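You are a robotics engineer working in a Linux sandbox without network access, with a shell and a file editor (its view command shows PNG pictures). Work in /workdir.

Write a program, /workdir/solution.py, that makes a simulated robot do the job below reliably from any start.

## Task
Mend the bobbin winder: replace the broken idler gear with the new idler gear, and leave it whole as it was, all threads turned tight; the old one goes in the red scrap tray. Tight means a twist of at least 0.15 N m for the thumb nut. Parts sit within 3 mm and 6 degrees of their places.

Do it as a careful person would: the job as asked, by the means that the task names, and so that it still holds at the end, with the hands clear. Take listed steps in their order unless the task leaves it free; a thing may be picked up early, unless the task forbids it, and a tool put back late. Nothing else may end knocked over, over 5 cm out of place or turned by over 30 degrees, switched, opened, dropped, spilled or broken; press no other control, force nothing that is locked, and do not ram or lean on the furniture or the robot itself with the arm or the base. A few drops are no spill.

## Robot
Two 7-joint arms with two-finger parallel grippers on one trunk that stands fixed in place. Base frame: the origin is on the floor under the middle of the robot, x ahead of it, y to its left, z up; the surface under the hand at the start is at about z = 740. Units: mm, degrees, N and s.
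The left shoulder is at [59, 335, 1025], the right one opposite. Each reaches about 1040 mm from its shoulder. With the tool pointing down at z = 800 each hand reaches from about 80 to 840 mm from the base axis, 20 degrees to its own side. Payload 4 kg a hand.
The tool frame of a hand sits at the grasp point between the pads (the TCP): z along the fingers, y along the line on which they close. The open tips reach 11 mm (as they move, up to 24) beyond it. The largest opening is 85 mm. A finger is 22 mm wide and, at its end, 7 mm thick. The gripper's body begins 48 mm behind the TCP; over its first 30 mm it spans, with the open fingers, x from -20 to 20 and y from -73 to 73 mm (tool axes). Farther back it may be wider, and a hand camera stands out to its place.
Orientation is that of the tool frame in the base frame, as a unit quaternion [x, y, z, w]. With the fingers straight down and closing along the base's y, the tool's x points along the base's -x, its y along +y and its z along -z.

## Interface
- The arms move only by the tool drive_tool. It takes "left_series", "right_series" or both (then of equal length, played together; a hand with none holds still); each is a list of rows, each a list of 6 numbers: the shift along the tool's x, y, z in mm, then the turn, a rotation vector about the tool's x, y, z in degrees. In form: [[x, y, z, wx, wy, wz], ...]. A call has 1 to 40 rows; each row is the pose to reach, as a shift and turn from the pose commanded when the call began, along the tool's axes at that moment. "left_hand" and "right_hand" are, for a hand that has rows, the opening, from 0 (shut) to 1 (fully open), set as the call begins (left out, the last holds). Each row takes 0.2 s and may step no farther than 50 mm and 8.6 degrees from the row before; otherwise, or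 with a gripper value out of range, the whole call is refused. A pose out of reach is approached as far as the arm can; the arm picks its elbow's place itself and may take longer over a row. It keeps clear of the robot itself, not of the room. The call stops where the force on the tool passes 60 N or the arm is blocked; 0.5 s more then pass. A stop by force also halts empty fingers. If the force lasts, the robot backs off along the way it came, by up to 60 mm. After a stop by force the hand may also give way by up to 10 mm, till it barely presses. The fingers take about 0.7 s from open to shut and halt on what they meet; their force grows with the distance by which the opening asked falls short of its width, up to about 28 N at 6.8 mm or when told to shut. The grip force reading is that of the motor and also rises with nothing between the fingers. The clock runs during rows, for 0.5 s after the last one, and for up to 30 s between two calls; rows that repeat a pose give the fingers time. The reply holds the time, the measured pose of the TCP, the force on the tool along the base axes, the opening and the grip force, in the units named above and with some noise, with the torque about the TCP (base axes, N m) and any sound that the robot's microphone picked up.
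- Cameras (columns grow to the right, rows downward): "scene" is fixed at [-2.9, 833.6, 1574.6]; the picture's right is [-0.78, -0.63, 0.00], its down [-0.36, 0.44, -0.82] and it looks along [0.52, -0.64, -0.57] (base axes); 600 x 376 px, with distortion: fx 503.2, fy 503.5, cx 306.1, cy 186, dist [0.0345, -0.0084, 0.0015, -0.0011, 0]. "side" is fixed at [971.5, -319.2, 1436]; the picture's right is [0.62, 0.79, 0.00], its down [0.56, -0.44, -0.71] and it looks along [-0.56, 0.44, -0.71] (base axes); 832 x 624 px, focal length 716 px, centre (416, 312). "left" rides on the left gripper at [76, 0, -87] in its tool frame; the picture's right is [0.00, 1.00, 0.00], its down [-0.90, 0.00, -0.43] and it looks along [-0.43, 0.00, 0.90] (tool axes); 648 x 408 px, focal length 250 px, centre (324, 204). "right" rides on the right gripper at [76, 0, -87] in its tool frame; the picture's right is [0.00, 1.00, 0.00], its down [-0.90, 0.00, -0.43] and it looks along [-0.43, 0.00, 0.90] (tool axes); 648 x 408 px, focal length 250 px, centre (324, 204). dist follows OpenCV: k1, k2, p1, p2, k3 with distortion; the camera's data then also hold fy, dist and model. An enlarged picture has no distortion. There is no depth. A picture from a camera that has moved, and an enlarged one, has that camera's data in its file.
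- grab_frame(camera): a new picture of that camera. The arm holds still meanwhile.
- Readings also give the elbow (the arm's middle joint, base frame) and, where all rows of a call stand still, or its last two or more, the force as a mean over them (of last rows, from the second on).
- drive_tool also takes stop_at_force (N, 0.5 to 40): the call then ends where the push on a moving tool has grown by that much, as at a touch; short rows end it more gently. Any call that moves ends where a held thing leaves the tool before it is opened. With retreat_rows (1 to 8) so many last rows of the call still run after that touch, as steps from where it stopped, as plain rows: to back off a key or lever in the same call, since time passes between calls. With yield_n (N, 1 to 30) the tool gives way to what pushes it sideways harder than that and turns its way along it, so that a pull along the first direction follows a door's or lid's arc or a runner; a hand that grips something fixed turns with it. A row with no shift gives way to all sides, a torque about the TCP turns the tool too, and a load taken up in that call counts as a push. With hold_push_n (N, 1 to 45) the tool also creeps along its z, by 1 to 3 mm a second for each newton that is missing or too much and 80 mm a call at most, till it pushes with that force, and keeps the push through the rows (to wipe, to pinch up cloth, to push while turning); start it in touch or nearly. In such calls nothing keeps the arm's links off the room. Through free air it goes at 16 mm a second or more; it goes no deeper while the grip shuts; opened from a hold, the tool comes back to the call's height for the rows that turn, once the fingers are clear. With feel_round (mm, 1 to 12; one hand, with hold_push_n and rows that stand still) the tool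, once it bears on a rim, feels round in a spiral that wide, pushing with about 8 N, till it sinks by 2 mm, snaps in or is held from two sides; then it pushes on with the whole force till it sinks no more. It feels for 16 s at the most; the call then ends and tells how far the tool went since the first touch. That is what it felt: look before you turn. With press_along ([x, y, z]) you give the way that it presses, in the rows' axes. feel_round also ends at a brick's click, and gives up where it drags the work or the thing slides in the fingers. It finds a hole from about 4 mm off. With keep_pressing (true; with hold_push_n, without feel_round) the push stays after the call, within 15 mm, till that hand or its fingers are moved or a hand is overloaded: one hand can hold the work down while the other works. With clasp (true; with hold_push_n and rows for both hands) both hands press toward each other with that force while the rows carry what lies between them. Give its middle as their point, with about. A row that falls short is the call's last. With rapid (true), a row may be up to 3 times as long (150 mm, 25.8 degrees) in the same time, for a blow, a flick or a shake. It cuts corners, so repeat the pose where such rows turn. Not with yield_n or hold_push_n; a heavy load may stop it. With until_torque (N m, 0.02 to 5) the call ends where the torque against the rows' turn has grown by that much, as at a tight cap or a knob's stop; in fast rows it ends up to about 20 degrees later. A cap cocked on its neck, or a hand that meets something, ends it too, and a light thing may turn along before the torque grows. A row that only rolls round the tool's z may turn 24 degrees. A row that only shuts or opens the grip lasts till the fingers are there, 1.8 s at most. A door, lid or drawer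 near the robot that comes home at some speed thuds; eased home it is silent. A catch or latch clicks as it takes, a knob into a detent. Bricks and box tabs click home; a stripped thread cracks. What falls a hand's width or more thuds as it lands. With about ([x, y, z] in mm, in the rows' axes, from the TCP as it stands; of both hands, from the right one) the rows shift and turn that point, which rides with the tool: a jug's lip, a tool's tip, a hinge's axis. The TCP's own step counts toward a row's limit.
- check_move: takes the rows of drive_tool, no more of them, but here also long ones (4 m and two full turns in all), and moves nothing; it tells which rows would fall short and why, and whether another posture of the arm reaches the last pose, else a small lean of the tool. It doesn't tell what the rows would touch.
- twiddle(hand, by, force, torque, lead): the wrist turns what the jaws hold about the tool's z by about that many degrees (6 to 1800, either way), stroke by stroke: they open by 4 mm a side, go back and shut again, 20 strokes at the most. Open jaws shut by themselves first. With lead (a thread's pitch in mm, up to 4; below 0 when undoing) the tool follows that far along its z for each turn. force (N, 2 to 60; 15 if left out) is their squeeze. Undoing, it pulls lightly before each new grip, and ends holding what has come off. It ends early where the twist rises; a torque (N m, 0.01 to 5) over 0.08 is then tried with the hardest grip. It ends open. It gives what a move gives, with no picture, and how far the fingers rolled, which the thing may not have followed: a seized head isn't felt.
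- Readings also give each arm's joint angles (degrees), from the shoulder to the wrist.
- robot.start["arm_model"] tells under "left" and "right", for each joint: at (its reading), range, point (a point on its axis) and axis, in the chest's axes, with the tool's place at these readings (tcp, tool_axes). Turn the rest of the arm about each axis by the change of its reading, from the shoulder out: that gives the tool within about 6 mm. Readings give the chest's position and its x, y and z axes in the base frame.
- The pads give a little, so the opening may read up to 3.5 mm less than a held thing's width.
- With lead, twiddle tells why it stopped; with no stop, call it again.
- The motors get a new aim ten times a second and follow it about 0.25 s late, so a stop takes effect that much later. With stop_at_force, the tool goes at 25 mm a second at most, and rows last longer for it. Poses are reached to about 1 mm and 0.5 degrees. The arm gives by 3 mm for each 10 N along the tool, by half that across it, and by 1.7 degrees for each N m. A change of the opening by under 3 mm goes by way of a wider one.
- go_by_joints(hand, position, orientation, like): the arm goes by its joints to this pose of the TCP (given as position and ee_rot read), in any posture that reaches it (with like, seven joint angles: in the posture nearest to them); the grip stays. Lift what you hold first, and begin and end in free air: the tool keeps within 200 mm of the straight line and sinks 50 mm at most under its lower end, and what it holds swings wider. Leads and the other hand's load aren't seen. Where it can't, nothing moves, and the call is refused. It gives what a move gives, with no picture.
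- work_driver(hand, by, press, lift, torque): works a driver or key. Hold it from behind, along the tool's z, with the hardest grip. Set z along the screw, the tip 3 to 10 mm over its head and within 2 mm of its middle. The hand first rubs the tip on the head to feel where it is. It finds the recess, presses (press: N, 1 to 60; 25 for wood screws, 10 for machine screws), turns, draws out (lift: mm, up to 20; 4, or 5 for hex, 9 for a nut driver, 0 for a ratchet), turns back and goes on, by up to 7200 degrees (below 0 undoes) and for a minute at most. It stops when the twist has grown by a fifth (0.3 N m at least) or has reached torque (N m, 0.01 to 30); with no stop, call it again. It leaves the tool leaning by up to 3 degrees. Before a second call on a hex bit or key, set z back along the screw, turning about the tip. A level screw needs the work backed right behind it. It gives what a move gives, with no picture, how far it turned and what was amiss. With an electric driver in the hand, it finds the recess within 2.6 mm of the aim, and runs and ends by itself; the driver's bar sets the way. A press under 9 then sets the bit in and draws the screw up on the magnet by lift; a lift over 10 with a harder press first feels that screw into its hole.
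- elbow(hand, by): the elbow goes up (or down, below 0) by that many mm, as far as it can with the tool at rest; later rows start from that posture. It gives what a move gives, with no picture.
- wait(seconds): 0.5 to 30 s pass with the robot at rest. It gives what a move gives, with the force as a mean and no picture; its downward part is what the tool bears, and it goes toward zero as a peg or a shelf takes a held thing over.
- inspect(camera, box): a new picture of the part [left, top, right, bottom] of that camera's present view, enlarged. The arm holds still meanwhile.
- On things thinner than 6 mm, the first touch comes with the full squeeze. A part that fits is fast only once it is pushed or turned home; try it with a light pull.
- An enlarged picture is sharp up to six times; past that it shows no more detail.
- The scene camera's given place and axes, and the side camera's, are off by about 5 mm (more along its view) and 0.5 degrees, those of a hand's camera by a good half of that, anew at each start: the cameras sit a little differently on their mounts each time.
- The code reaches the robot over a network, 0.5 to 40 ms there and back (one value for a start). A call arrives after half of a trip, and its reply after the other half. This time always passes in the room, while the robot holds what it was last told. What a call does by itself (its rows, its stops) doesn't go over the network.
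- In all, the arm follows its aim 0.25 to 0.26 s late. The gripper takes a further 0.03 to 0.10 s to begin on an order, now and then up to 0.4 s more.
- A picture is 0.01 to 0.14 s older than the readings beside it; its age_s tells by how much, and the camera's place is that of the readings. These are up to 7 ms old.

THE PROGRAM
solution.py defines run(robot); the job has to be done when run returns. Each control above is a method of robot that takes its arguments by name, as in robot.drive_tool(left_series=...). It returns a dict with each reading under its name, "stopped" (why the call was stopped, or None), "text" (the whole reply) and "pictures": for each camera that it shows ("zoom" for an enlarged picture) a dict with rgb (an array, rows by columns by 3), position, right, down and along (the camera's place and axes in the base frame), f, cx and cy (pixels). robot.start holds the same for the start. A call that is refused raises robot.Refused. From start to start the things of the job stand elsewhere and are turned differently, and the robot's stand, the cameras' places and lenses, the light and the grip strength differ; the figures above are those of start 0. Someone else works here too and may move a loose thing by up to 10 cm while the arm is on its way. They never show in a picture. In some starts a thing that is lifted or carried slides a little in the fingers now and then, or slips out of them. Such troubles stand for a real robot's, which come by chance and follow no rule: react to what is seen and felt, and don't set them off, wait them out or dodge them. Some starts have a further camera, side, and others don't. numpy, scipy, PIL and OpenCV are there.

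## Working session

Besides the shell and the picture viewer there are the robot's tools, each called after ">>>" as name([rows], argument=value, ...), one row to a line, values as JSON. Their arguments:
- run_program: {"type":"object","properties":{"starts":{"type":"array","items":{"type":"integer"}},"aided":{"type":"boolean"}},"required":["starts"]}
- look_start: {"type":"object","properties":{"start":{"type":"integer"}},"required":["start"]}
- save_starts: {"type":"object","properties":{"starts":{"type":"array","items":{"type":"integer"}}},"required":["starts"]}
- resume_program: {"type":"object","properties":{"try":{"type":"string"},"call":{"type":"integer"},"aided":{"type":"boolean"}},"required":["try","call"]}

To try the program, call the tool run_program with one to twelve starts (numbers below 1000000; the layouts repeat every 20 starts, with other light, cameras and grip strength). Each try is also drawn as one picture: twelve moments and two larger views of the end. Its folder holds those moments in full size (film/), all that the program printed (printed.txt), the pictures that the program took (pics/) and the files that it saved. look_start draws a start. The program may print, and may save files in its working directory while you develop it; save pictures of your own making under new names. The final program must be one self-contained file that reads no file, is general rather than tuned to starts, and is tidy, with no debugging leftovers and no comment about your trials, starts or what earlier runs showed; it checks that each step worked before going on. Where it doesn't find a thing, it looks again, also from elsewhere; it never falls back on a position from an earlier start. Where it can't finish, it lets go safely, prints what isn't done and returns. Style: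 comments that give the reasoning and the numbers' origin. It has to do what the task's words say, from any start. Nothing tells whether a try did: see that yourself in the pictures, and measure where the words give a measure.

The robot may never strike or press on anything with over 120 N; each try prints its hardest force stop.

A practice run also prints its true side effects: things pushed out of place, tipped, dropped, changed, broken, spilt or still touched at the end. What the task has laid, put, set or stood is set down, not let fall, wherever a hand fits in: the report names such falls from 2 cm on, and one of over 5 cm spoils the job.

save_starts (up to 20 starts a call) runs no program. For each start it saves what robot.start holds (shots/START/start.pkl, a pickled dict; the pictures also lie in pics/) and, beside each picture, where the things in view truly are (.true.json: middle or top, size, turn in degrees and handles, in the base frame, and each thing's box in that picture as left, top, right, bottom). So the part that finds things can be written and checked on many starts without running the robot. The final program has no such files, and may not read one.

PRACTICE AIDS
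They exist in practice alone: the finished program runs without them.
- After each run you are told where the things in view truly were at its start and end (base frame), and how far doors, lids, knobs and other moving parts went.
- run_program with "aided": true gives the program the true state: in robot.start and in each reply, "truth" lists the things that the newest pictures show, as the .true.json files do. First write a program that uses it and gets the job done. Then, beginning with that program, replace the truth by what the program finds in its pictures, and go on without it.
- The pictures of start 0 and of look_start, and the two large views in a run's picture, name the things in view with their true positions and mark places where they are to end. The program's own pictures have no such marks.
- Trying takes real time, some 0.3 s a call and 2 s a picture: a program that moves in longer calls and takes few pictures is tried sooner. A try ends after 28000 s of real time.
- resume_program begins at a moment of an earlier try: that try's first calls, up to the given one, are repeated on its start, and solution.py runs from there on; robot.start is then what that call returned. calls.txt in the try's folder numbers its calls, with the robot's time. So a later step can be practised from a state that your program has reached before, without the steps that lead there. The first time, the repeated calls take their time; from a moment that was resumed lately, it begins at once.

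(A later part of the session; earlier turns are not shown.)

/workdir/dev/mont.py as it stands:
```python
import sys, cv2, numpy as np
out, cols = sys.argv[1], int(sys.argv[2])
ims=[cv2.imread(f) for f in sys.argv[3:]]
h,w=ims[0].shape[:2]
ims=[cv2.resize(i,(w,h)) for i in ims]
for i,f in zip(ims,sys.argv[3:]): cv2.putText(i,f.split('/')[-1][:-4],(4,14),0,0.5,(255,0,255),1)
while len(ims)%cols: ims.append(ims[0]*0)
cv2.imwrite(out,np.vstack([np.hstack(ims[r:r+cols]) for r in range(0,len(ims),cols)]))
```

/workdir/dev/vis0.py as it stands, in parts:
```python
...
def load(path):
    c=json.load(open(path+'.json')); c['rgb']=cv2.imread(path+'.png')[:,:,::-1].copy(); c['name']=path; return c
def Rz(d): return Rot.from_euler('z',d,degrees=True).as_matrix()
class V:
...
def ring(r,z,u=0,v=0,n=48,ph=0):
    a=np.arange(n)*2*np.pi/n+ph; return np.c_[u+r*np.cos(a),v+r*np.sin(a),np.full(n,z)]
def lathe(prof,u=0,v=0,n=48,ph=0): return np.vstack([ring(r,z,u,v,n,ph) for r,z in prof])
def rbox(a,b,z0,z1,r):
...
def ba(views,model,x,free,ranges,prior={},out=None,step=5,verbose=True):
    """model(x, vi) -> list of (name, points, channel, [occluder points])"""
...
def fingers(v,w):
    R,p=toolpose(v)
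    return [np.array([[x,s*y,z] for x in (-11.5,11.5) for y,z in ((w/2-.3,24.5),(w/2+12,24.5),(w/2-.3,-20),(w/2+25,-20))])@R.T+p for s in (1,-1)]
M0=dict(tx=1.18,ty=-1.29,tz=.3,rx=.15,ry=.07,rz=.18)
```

View /workdir/v/a.jpg

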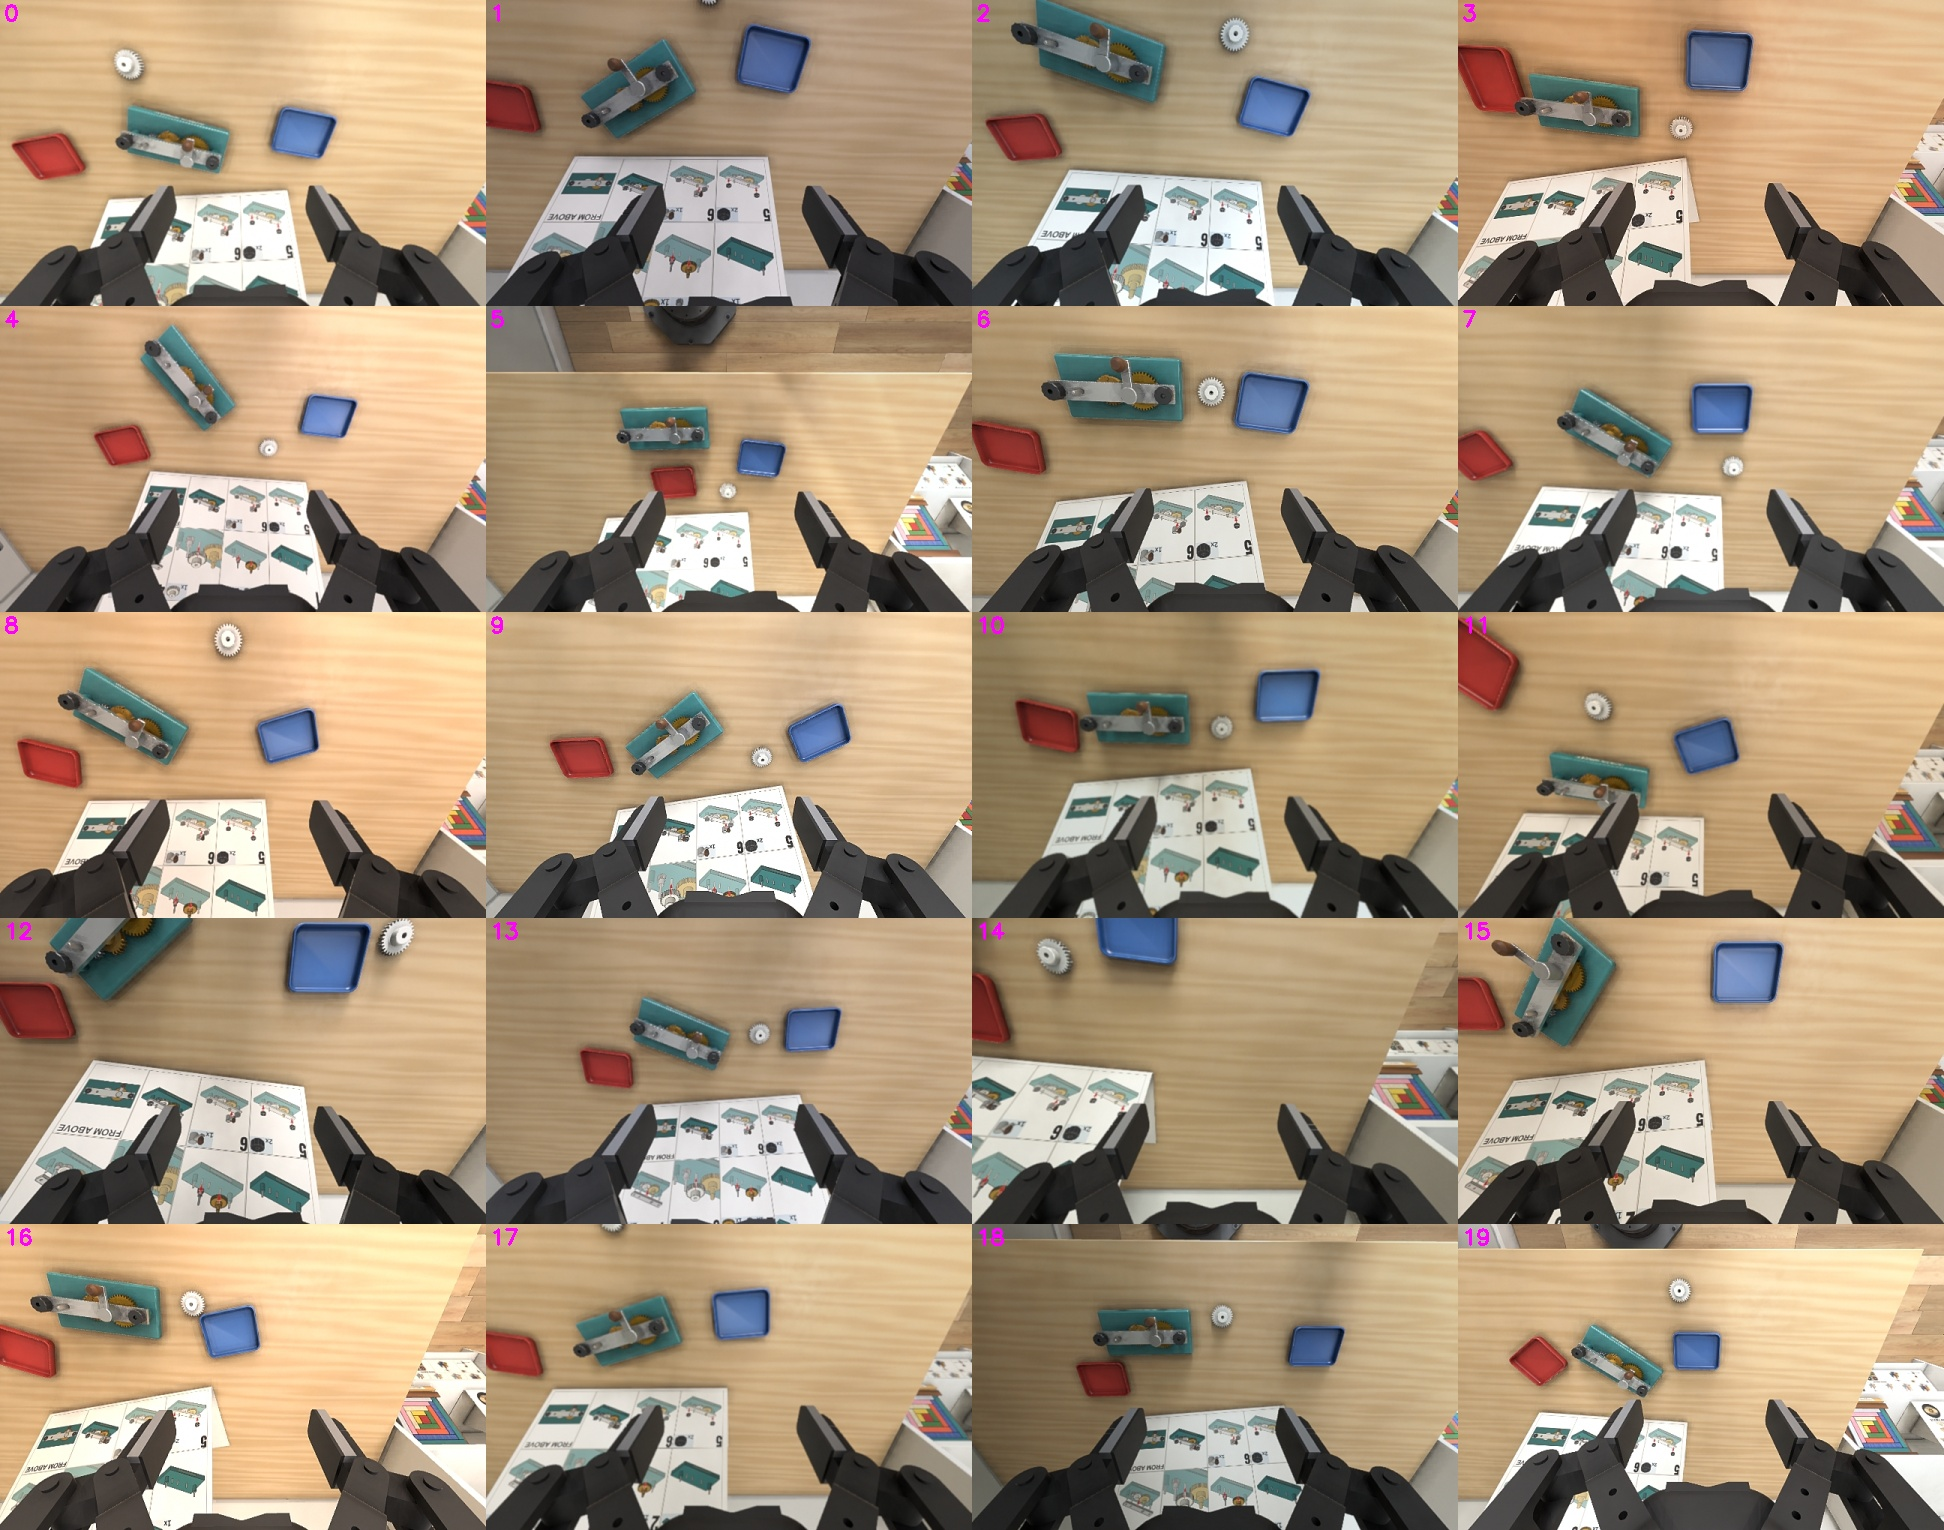

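View /workdir/v/b.jpg

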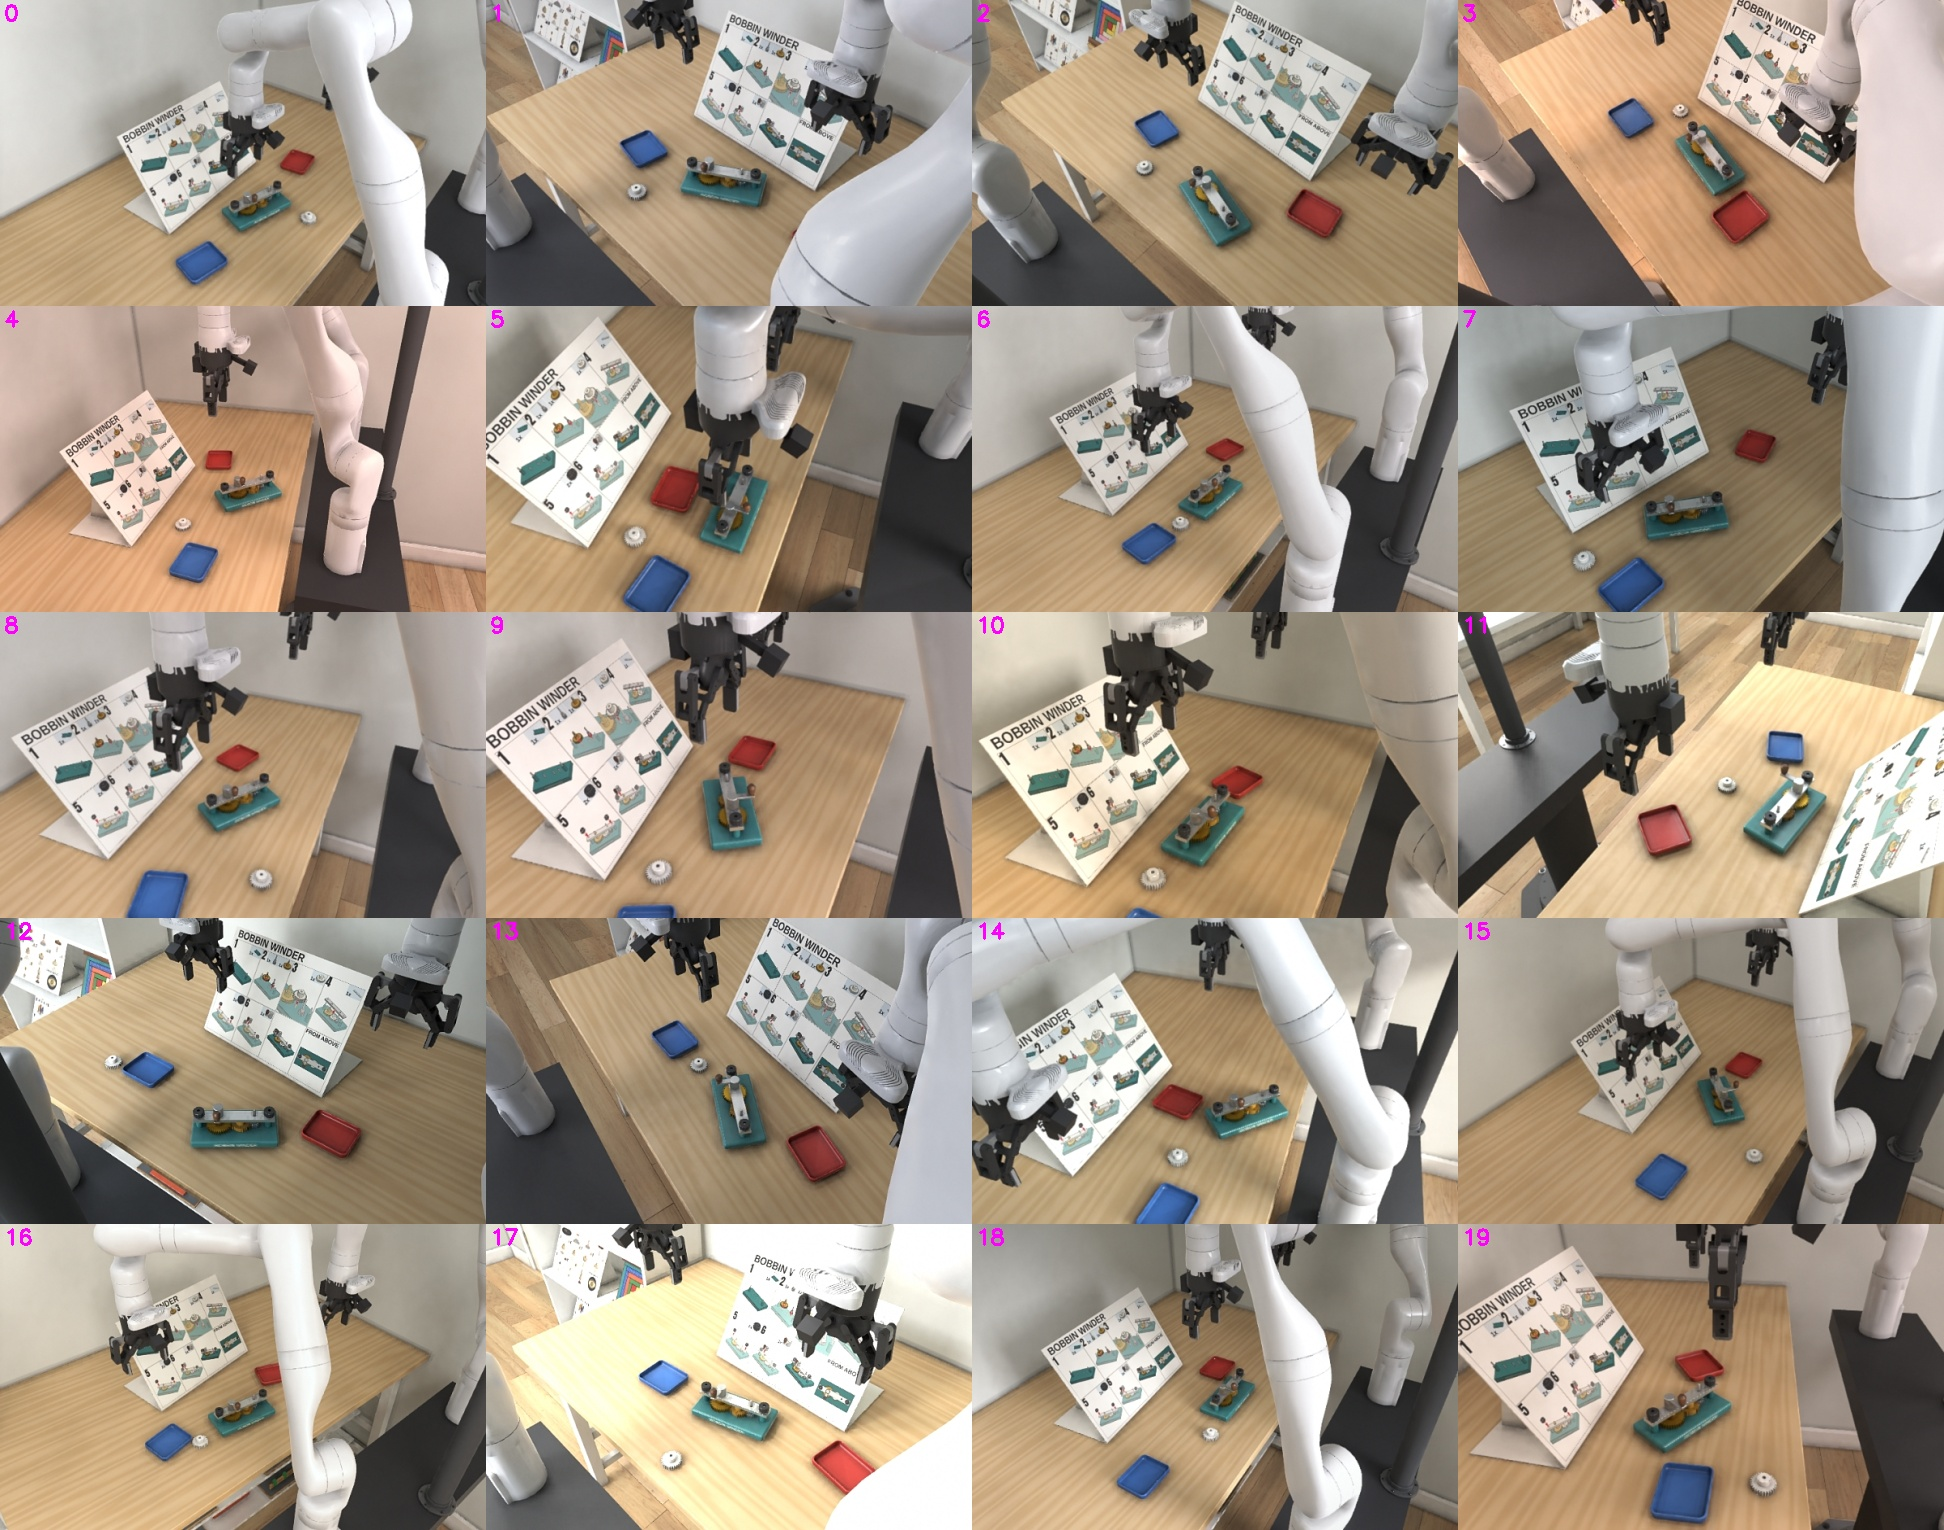

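```bash
cd /workdir; python - <<'E'
import pickle, numpy as np, json
s=pickle.load(open('shots/0/start.pkl','rb'))
print([k for k in s if k!='pictures'])
m=s['arm_model']['left']
for k,v in m.items():
    if isinstance(v,list) and isinstance(v[0],dict):
        for j in v: print(j)
    else: print(k,v)
print({k:(v if k!='rgb' else v.shape) for k,v in s['pictures']['left'].items()})
for i in range(20):
    s=pickle.load(open(f'shots/{i}/start.pkl','rb'))
    T={}
    for c in ('scene','side','left','right'):
        for t in json.load(open(f'shots/{i}/pics/000_{c}.true.json'))['things']:
            if 'centre' in t: T[t['name']]=t
    f=lambda n:(*[int(x) for x in T[n]['centre'][:2]],int(T[n]['yaw']))
    print(i,np.round(s['left_position']).astype(int),np.round(s['right_position']).astype(int),'bed',f('bobbin winder bed'),'gear',f('idler gear')[:2],'tray',f('scrap tray'),int(np.hypot(f('scrap tray')[0]-59,f('scrap tray')[1]-335)),'dish',f('spares dish'),'leaf',f('bobbin winder leaflet'))
print(T['crank'],T['idler gear'],T['drive gear'],T['spindle gear'],T['thumb nut'])
E
sed -n 35,50p runs/008_start0/notes.txt | cut -c1-250;  sed -n 26,34p runs/008_start0/notes.txt | cut -c1-250; grep -n -E "pull|grip" runs/007_start0/notes.txt | head -5
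```

```text
['stopped', 'text', 'time', 'left_position', 'left_ee_rot', 'left_contact_force', 'left_wrist_torque', 'left_opening', 'left_grasp_force', 'left_joint angles', 'left_elbow', 'right_position', 'right_ee_rot', 'right_contact_force', 'right_wrist_torque', 'right_opening', 'right_grasp_force', 'right_joint angles', 'right_elbow', 'chest position', 'chest axes', 'arm_model']
at [-9.69, 22.03, -30.4, 88.68, 11.48, 72.42, 157.61]
range [[-175.0, 175.0], [-126.0, 126.0], [-175.0, 175.0], [2.0, 145.0], [-175.0, 175.0], [-117.0, 117.0], [-175.0, 175.0]]
point [[60.0, 330.0, -128.4], [59.1, 335.3, 0.0], [135.8, 354.9, 195.0], [211.5, 362.2, 391.3], [393.3, 280.7, 329.5], [486.6, 242.1, 297.5], [486.5, 242.0, 130.1]]
axis [[0.0, 0.0, -1.0], [-0.1683, 0.9857, 0.0], [0.3697, 0.0631, 0.927], [0.3172, 0.9292, -0.1898], [0.8816, -0.3626, -0.302], [0.3804, 0.9248, 0.0001], [0.0, 0.0001, -1.0]]
slides [False, False, False, False, False, False, False]
tcp [486.5, 242.0, -12.0]
tool_axes [[-1.0, -0.0004, 0.0], [-0.0004, 1.0, 0.0001], [0.0, 0.0001, -1.0]]
{'position': array([ 410.1,  242.5, 1100.9]), 'right': array([-1.e-03,  1.e+00, -4.e-04]), 'down': array([0.9022, 0.0011, 0.4314]), 'along': array([ 4.314e-01,  1.000e-04, -9.022e-01]), 'f': 249.7, 'cx': 324.0, 'cy': 204.0, 'age_s': 0.03, 'rgb': (408, 648, 3)}
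0 [ 487  242 1013] [ 446 -110 1048] bed (549, 115, -105) gear (410, 50) tray (585, -157, -80) 720 dish (533, 362, -101) leaf (782, 143, -86)
1 [ 488  240 1029] [ 518 -162 1005] bed (464, 72, -61) gear (308, 206) tray (487, -193, -99) 679 dish (410, 311, -101) leaf (693, 111, -90)
2 [ 475  263 1012] [ 499 -215 1041] bed (388, 82, -108) gear (358, 296) tray (534, -111, -84) 651 dish (472, 371, -103) leaf (719, 152, -94)
3 [ 466  280 1026] [ 526 -137  999] bed (466, 69, -97) gear (508, 242) tray (420, -96, 178) 562 dish (387, 311, -92) leaf (703, 58, -81)
4 [ 401  224 1092] [ 526 -138 1019] bed (350, 113, -142) gear (498, 288) tray (495, -71, -79) 595 dish (420, 419, -97) leaf (680, 180, -95)
75 tighten t 445.0 cmd [569.1 191.8 824.4] pos [567.7, 189.1, 824.1] yaw 86.1 F [-0.2, -1.2, 0.3] Tz 0.09 o 22.0 gf 27.5  
[0.01, -0.01, 0.09]
     [('thumb nut', [568.0, 189.0, 802.0], 108.0, 0, [794.0, 810.0]), ('thumb nut', [460.0, 280.0, 748.0], 98.0, 0, [740.0, 756.0]), ('bobbin winder bed', [547.0, 115.0, 773.0], -105.0, 0, [740.0, 806.0])]
76 tighten t 446.3 cmd [569.1 191.8 824.4] pos [567.7, 189.1, 824.1] yaw 83.4 F [0.0, -0.7, 0.5] Tz 0.13 o 22.0 gf 27.9  
[-0.01, 0.01, 0.13]
     [('thumb nut', [568.0, 189.0, 802.0], 105.0, 0, [794.0, 810.0]), ('thumb nut', [460.0, 280.0, 748.0], 98.0, 0, [740.0, 756.0]), ('bobbin winder bed', [547.0, 115.0, 773.0], -105.0, 0, [740.0, 806.0])]
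77 tighten t 447.6 cmd [569.1 191.8 824.4] pos [567.8, 189.1, 824.1] yaw 80.4 F [-0.6, -0.7, 0.0] Tz 0.18 o 22.0 gf 27.5  
[0.03, -0.03, 0.18]
     [('thumb nut', [568.0, 189.0, 802.0], 103.0, 0, [794.0, 810.0]), ('thumb nut', [460.0, 280.0, 748.0], 98.0, 0, [740.0, 756.0]), ('bobbin winder bed', [547.0, 115.0, 773.0], -105.0, 0, [740.0, 806.0])]
78 tighten t 448.9 cmd [569.1 191.8 824.4] pos [567.8, 189.1, 824.0] yaw 77.2 F [-0.1, -1.6, -0.1] Tz 0.16 o 22.0 gf 27.8  
[-0.01, 0.05, 0.16]
     [('thumb nut', [568.0, 189.0, 802.0], 100.0, 0, [794.0, 810.0]), ('thumb nut', [460.0, 280.0, 748.0], 98.0, 0, [740.0, 756.0]), ('bobbin winder bed', [547.0, 115.0, 773.0], -105.0, 0, [740.0, 806.0])]
79 tighten t 450.2 cmd [569.1 191.8 824.4] pos [567.8, 189.0, 824.0] yaw 74.0 F [0.3, 0.5, 0.3] Tz 0.11 o 22.0 gf 28.0  
[0.03, -0.04, 0.11]
     [('thumb nut', [568.0, 189.0, 802.0], 96.0, 0, [794.0, 810.0]), ('thumb nut', [460.0, 280.0, 748.0], 98.0, 0, [740.0, 756.0]), ('bobbin winder bed', [547.0, 115.0, 773.0], -105.0, 0, [740.0, 806.0])]
90 nut t 463.2 cmd [461.8 284.  771.7] pos [459.7, 280.5, 771.1] yaw -105.2 F [-0.4, 0.7, 0.1] Tz 0.01 o 21.8 gf 27.6  
62 stroke t 401.1 cmd [569.1 191.8 827.4] pos [567.8, 189.2, 827.4] yaw 74.3 F [-3.3, 1.4, 0.5] Tz 0.0 o 22.5 gf 27.9  
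64 stroke t 407.2 cmd [569.1 191.8 826.9] pos [567.8, 189.0, 827.4] yaw 74.5 F [-2.3, -0.3, 0.6] Tz -0.02 o 22.2 gf 27.6  
66 stroke t 413.5 cmd [569.1 191.8 826.4] pos [567.9, 189.2, 826.5] yaw 74.2 F [-4.3, 1.5, 0.1] Tz 0.01 o 22.0 gf 27.5  
68 stroke t 419.9 cmd [569.1 191.8 825.9] pos [568.0, 189.7, 826.4] yaw 74.2 F [-3.0, -0.1, 0.4] Tz -0.01 o 22.0 gf 27.7  
70 stroke t 425.9 cmd [569.1 191.8 825.4] pos [567.8, 189.0, 825.6] yaw 74.3 F [-3.1, -0.3, 0.0] Tz -0.03 o 21.7 gf 27.5  
72 stroke t 434.6 cmd [569.1 191.8 824.9] pos [567.9, 189.5, 824.9] yaw 74.3 F [-0.4, 0.9, 2.5] Tz -0.03 o 22.2 gf 27.1  
     [('thumb nut', [568.0, 189.0, 802.0], -84.0, 0, [794.0, 810.0]), ('thumb nut', [460.0, 280.0, 748.0], 98.0, 0, [740.0, 756.0])]
74 stroke t 443.6 cmd [569.1 191.8 824.4] pos [567.7, 189.1, 824.1] yaw 88.8 F [2.0, 0.3, -0.8] Tz -0.13 o 22.0 gf 27.5 stopped in row 24 (left hand): the torque grew by the amount asked; the commanded pose is now the measured one ['stopped in row 24
     [('thumb nut', [568.0, 189.0, 802.0], 111.0, 0, [794.0, 810.0]), ('thumb nut', [460.0, 280.0, 748.0], 98.0, 0, [740.0, 756.0])]
2:13 grip t 12.9 cmd [558.4 149.6 826.8] pos [558.4, 149.2, 826.6] yaw -15.2 F [1.1, -0.9, 0.7] Tz -0.02 o 22.0 gf 27.7  
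3:14 pull t 15.0 cmd [558.4 149.6 842.8] pos [558.7, 149.6, 842.8] yaw -15.2 F [0.4, -0.3, -0.2] Tz 0.01 o 22.0 gf 27.8  ['heard: pop']
50:124 grip t 248.8 cmd [548.4 117.1 809.7] pos [548.7, 116.1, 810.5] yaw 74.6 F [-2.4, 0.8, 1.4] Tz 0.03 o 25.7 gf 27.7  
63:163 grip t 282.6 cmd [545.4 102.6 799. ] pos [544.4, 102.4, 798.6] yaw 74.8 F [-2.8, 0.5, -0.1] Tz 0.03 o 21.9 gf 28.3  
70:190 grip t 308.6 cmd [409.7  50.4 776.4] pos [409.9, 50.6, 777.3] yaw 74.5 F [-0.6, 0.8, 0.2] Tz 0.03 o 21.6 gf 28.1  Traceback (most recent call last):
  File "<stdin>", line 17, in <module>
  File "<stdin>", line 16, in <lambda>
KeyError: 'bobbin winder leaflet'
```

```bash
cd /workdir; cat > dev/ba3.py <<'E'
import sys; sys.path.insert(0,'dev')
from vis0 import *
names=['runs/004_start0/pics/%03d_zoom'%k for k in (3,4,8,9,10,12,13,14)]+[n[:-5] for n in sorted(glob.glob('runs/006_start0/pics/*zoom.json'))]
views=[V(load(n)) for n in names]
FG=[fingers(v,85) for v in views]
def model(x,vi):
    T=lambda P:P@Rz(x['th']).T+[x['x'],x['y'],x['z']]
    K=lambda P:T(P@Rz(x['cy']).T+[x['cu'],x['cv'],0])
    hub=K(lathe([(x['hr'],x['hb']),(x['hr'],x['hz']-x['hc']),(x['hr']-x['hc'],x['hz'])]))
    knob=K(lathe([(x['k0'],x['z0']),(x['k1'],x['z1']),(x['k1'],x['z2']),(x['k3'],x['z3'])],0,-x['kv'],n=24))
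    top=K(ring(x['k3'],x['z3'],0,-x['kv'],n=24))
    arm=K(np.array([[a*x['aw'],b,z] for a in (-1,1) for b in (0,-x['al']) for z in (x['a0'],x['a1'])]))
    return [('bed',T(rbox(94.66,47.72,2.8,22,4.6)),'teal',FG[vi]+[hub,knob,arm]),('hub',hub,'any',FG[vi]+[knob,arm]),('knob',knob,'any',FG[vi]),('ktop',top,'any',FG[vi]),('arm',arm,'any',FG[vi]+[knob,hub]),('htop',K(ring(x['hr']-x['hc'],x['hz'])),'any',FG[vi]+[knob])]
x=dict(M0,x=548.8,y=115.1,z=740.5,th=-105.3,cy=0,cu=-35,cv=0,hr=11,hb=56,hz=82,hc=1,k0=5,z0=82,k1=9,z1=92,z2=96,k3=5,z3=103,kv=36,aw=6,al=42,a0=76,a1=81)
x=ba(views,model,x,['x','y','z','th'],[2,1],step=6)
x=ba(views,model,x,['cy','cu','cv','hr','hz','hc','k0','z0','k1','z1','z2','k3','z3','kv','aw','al','a0','a1'],[2,1.5,1,.6,.5],step=4,out='v/m.jpg')
print(names)
E
python dev/ba3.py; ls runs/002_start0/pics runs/005_start0/pics runs/006_start0/pics runs/003_start12/pics | tr '\n' ' '
```

```text
{'x': 548.76, 'y': 115.49, 'z': 740.4, 'th': -105.56}
   {'bed': (1781, 0.0, 0.08), 'hub': (212, 0.2, 0.24), 'knob': (157, 0.17, 0.38), 'ktop': (76, 0.04, 0.11), 'arm': (113, 0.56, 0.56), 'htop': (238, 0.02, 0.32)}
{'cy': -0.13, 'cu': -35.01, 'cv': 0.33, 'hr': 10.67, 'hz': 80.3, 'hc': -0.09, 'k0': 7.43, 'z0': 86.12, 'k1': 8.12, 'z1': 106.12, 'z2': 94.8, 'k3': 5.02, 'z3': 103.2, 'kv': 36.36, 'aw': 6.19, 'al': 41.3, 'a0': 77.19, 'a1': 77.8}
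   {'bed': (2660, 0.01, 0.08), 'hub': (311, 0.0, 0.12), 'knob': (162, -0.01, 0.15), 'ktop': (109, 0.0, 0.05), 'arm': (163, 0.01, 0.07), 'htop': (366, 0.0, 0.12)}
['runs/004_start0/pics/003_zoom', 'runs/004_start0/pics/004_zoom', 'runs/004_start0/pics/008_zoom', 'runs/004_start0/pics/009_zoom', 'runs/004_start0/pics/010_zoom', 'runs/004_start0/pics/012_zoom', 'runs/004_start0/pics/013_zoom', 'runs/004_start0/pics/014_zoom', 'runs/006_start0/pics/016_zoom', 'runs/006_start0/pics/019_zoom', 'runs/006_start0/pics/021_zoom', 'runs/006_start0/pics/023_zoom', 'runs/006_start0/pics/025_zoom', 'runs/006_start0/pics/028_zoom', 'runs/006_start0/pics/031_zoom', 'runs/006_start0/pics/033_zoom', 'runs/006_start0/pics/036_zoom']
runs/002_start0/pics: 000_left.json 000_left.png 000_right.json 000_right.png 000_scene.json 000_scene.png 000_side.json 000_side.png 001_zoom.json 001_zoom.png 004_left.json 004_left.png 007_left.json 007_left.png 009_left.json 009_left.png 011_left.json 011_left.png 012_zoom.json 012_zoom.png 013_zoom.json 013_zoom.png 014_zoom.json 014_zoom.png  runs/003_start12/pics: 000_left.json 000_left.png 000_right.json 000_right.png 000_scene.json 000_scene.png 000_side.json 000_side.png 003_scene.json 003_scene.png 004_zoom.json 004_zoom.png 005_zoom.json 005_zoom.png 006_zoom.json 006_zoom.png 007_zoom.json 007_zoom.png 008_zoom.json 008_zoom.png 009_zoom.json 009_zoom.png  runs/005_start0/pics: 000_left.json 000_left.png 000_right.json 000_right.png 000_scene.json 000_scene.png 000_side.json 000_side.png 015_zoom.json 015_zoom.png 020_zoom.json 020_zoom.png 024_zoom.json 024_zoom.png 027_zoom.json 027_zoom.png 030_zoom.json 030_zoom.png 031_zoom.json 031_zoom.png 033_zoom.json 033_zoom.png 041_zoom.json 041_zoom.png 045_zoom.json 045_zoom.png 049_zoom.json 049_zoom.png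 052_zoom.json 052_zoom.png 055_zoom.json 055_zoom.png 057_zoom.json 057_zoom.png 058_zoom.json 058_zoom.png 060_zoom.json 060_zoom.png 068_zoom.json 068_zoom.png 071_zoom.json 071_zoom.png 072_zoom.json 072_zoom.png 073_zoom.json 073_zoom.png 075_zoom.json 075_zoom.png 076_zoom.json 076_zoom.png 077_zoom.json 077_zoom.png 078_zoom.json 078_zoom.png  runs/006_start0/pics: 000_left.json 000_left.png 000_right.json 000_right.png 000_scene.json 000_scene.png 000_side.json 000_side.png 016_zoom.json 016_zoom.png 019_zoom.json 019_zoom.png 021_zoom.json 021_zoom.png 023_zoom.json 023_zoom.png 025_zoom.json 025_zoom.png 028_zoom.json 028_zoom.png 031_zoom.json 031_zoom.png 033_zoom.json 033_zoom.png 036_zoom.json 036_zoom.png 
```

```bash
cd /workdir; python - <<'E'
import glob,json
for r in ('002_start0','003_start12','005_start0'):
    for f in sorted(glob.glob(f'runs/{r}/pics/*zoom.json')):
        c=json.load(open(f)); print(f[5:-5],[round(x) for x in c['position']],round(c['f']),end=' | ')
E
P=runs/003_start12/pics; python dev/mont.py v/a.jpg 3 runs/002_start0/pics/001_zoom.png runs/002_start0/pics/013_zoom.png runs/002_start0/pics/014_zoom.png runs/004_start0/pics/038_zoom.png runs/005_start0/pics/015_zoom.png runs/005_start0/pics/020_zoom.png runs/005_start0/pics/024_zoom.png runs/005_start0/pics/027_zoom.png runs/005_start0/pics/030_zoom.png
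```

```text
002_start0/pics/001_zoom [-3, 834, 1575] 950 | 002_start0/pics/012_zoom [475, 135, 953] 509 | 002_start0/pics/013_zoom [972, -319, 1436] 2979 | 002_start0/pics/014_zoom [-3, 834, 1575] 2113 | 003_start12/pics/004_zoom [-109, -253, 1460] 2541 | 003_start12/pics/005_zoom [-109, -253, 1460] 2536 | 003_start12/pics/006_zoom [-109, -253, 1460] 2533 | 003_start12/pics/007_zoom [-109, -253, 1460] 2530 | 003_start12/pics/008_zoom [-109, -253, 1460] 2527 | 003_start12/pics/009_zoom [-109, -253, 1460] 2527 | 005_start0/pics/015_zoom [326, 220, 918] 961 | 005_start0/pics/020_zoom [548, 114, 931] 1148 | 005_start0/pics/024_zoom [972, -319, 1436] 2979 | 005_start0/pics/027_zoom [972, -319, 1436] 2979 | 005_start0/pics/030_zoom [972, -319, 1436] 2979 | 005_start0/pics/031_zoom [591, 259, 921] 970 | 005_start0/pics/033_zoom [972, -319, 1436] 2979 | 005_start0/pics/041_zoom [380, 206, 912] 941 | 005_start0/pics/045_zoom [508, -34, 934] 1181 | 005_start0/pics/049_zoom [972, -319, 1436] 2979 | 005_start0/pics/052_zoom [972, -319, 1436] 2979 | 005_start0/pics/055_zoom [972, -319, 1436] 2979 | 005_start0/pics/057_zoom [972, -319, 1436] 2979 | 005_start0/pics/058_zoom [452, 62, 922] 975 | 005_start0/pics/060_zoom [972, -319, 1436] 2979 | 005_start0/pics/068_zoom [428, 151, 954] 1226 | 005_start0/pics/071_zoom [495, 130, 976] 515 | 005_start0/pics/072_zoom [495, 130, 976] 1305 | 005_start0/pics/073_zoom [495, 130, 976] 1306 | 005_start0/pics/075_zoom [492, 93, 976] 369 | 005_start0/pics/076_zoom [492, 93, 976] 1435 | 005_start0/pics/077_zoom [492, 93, 976] 1208 | 005_start0/pics/078_zoom [972, -319, 1436] 2979 | 
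```

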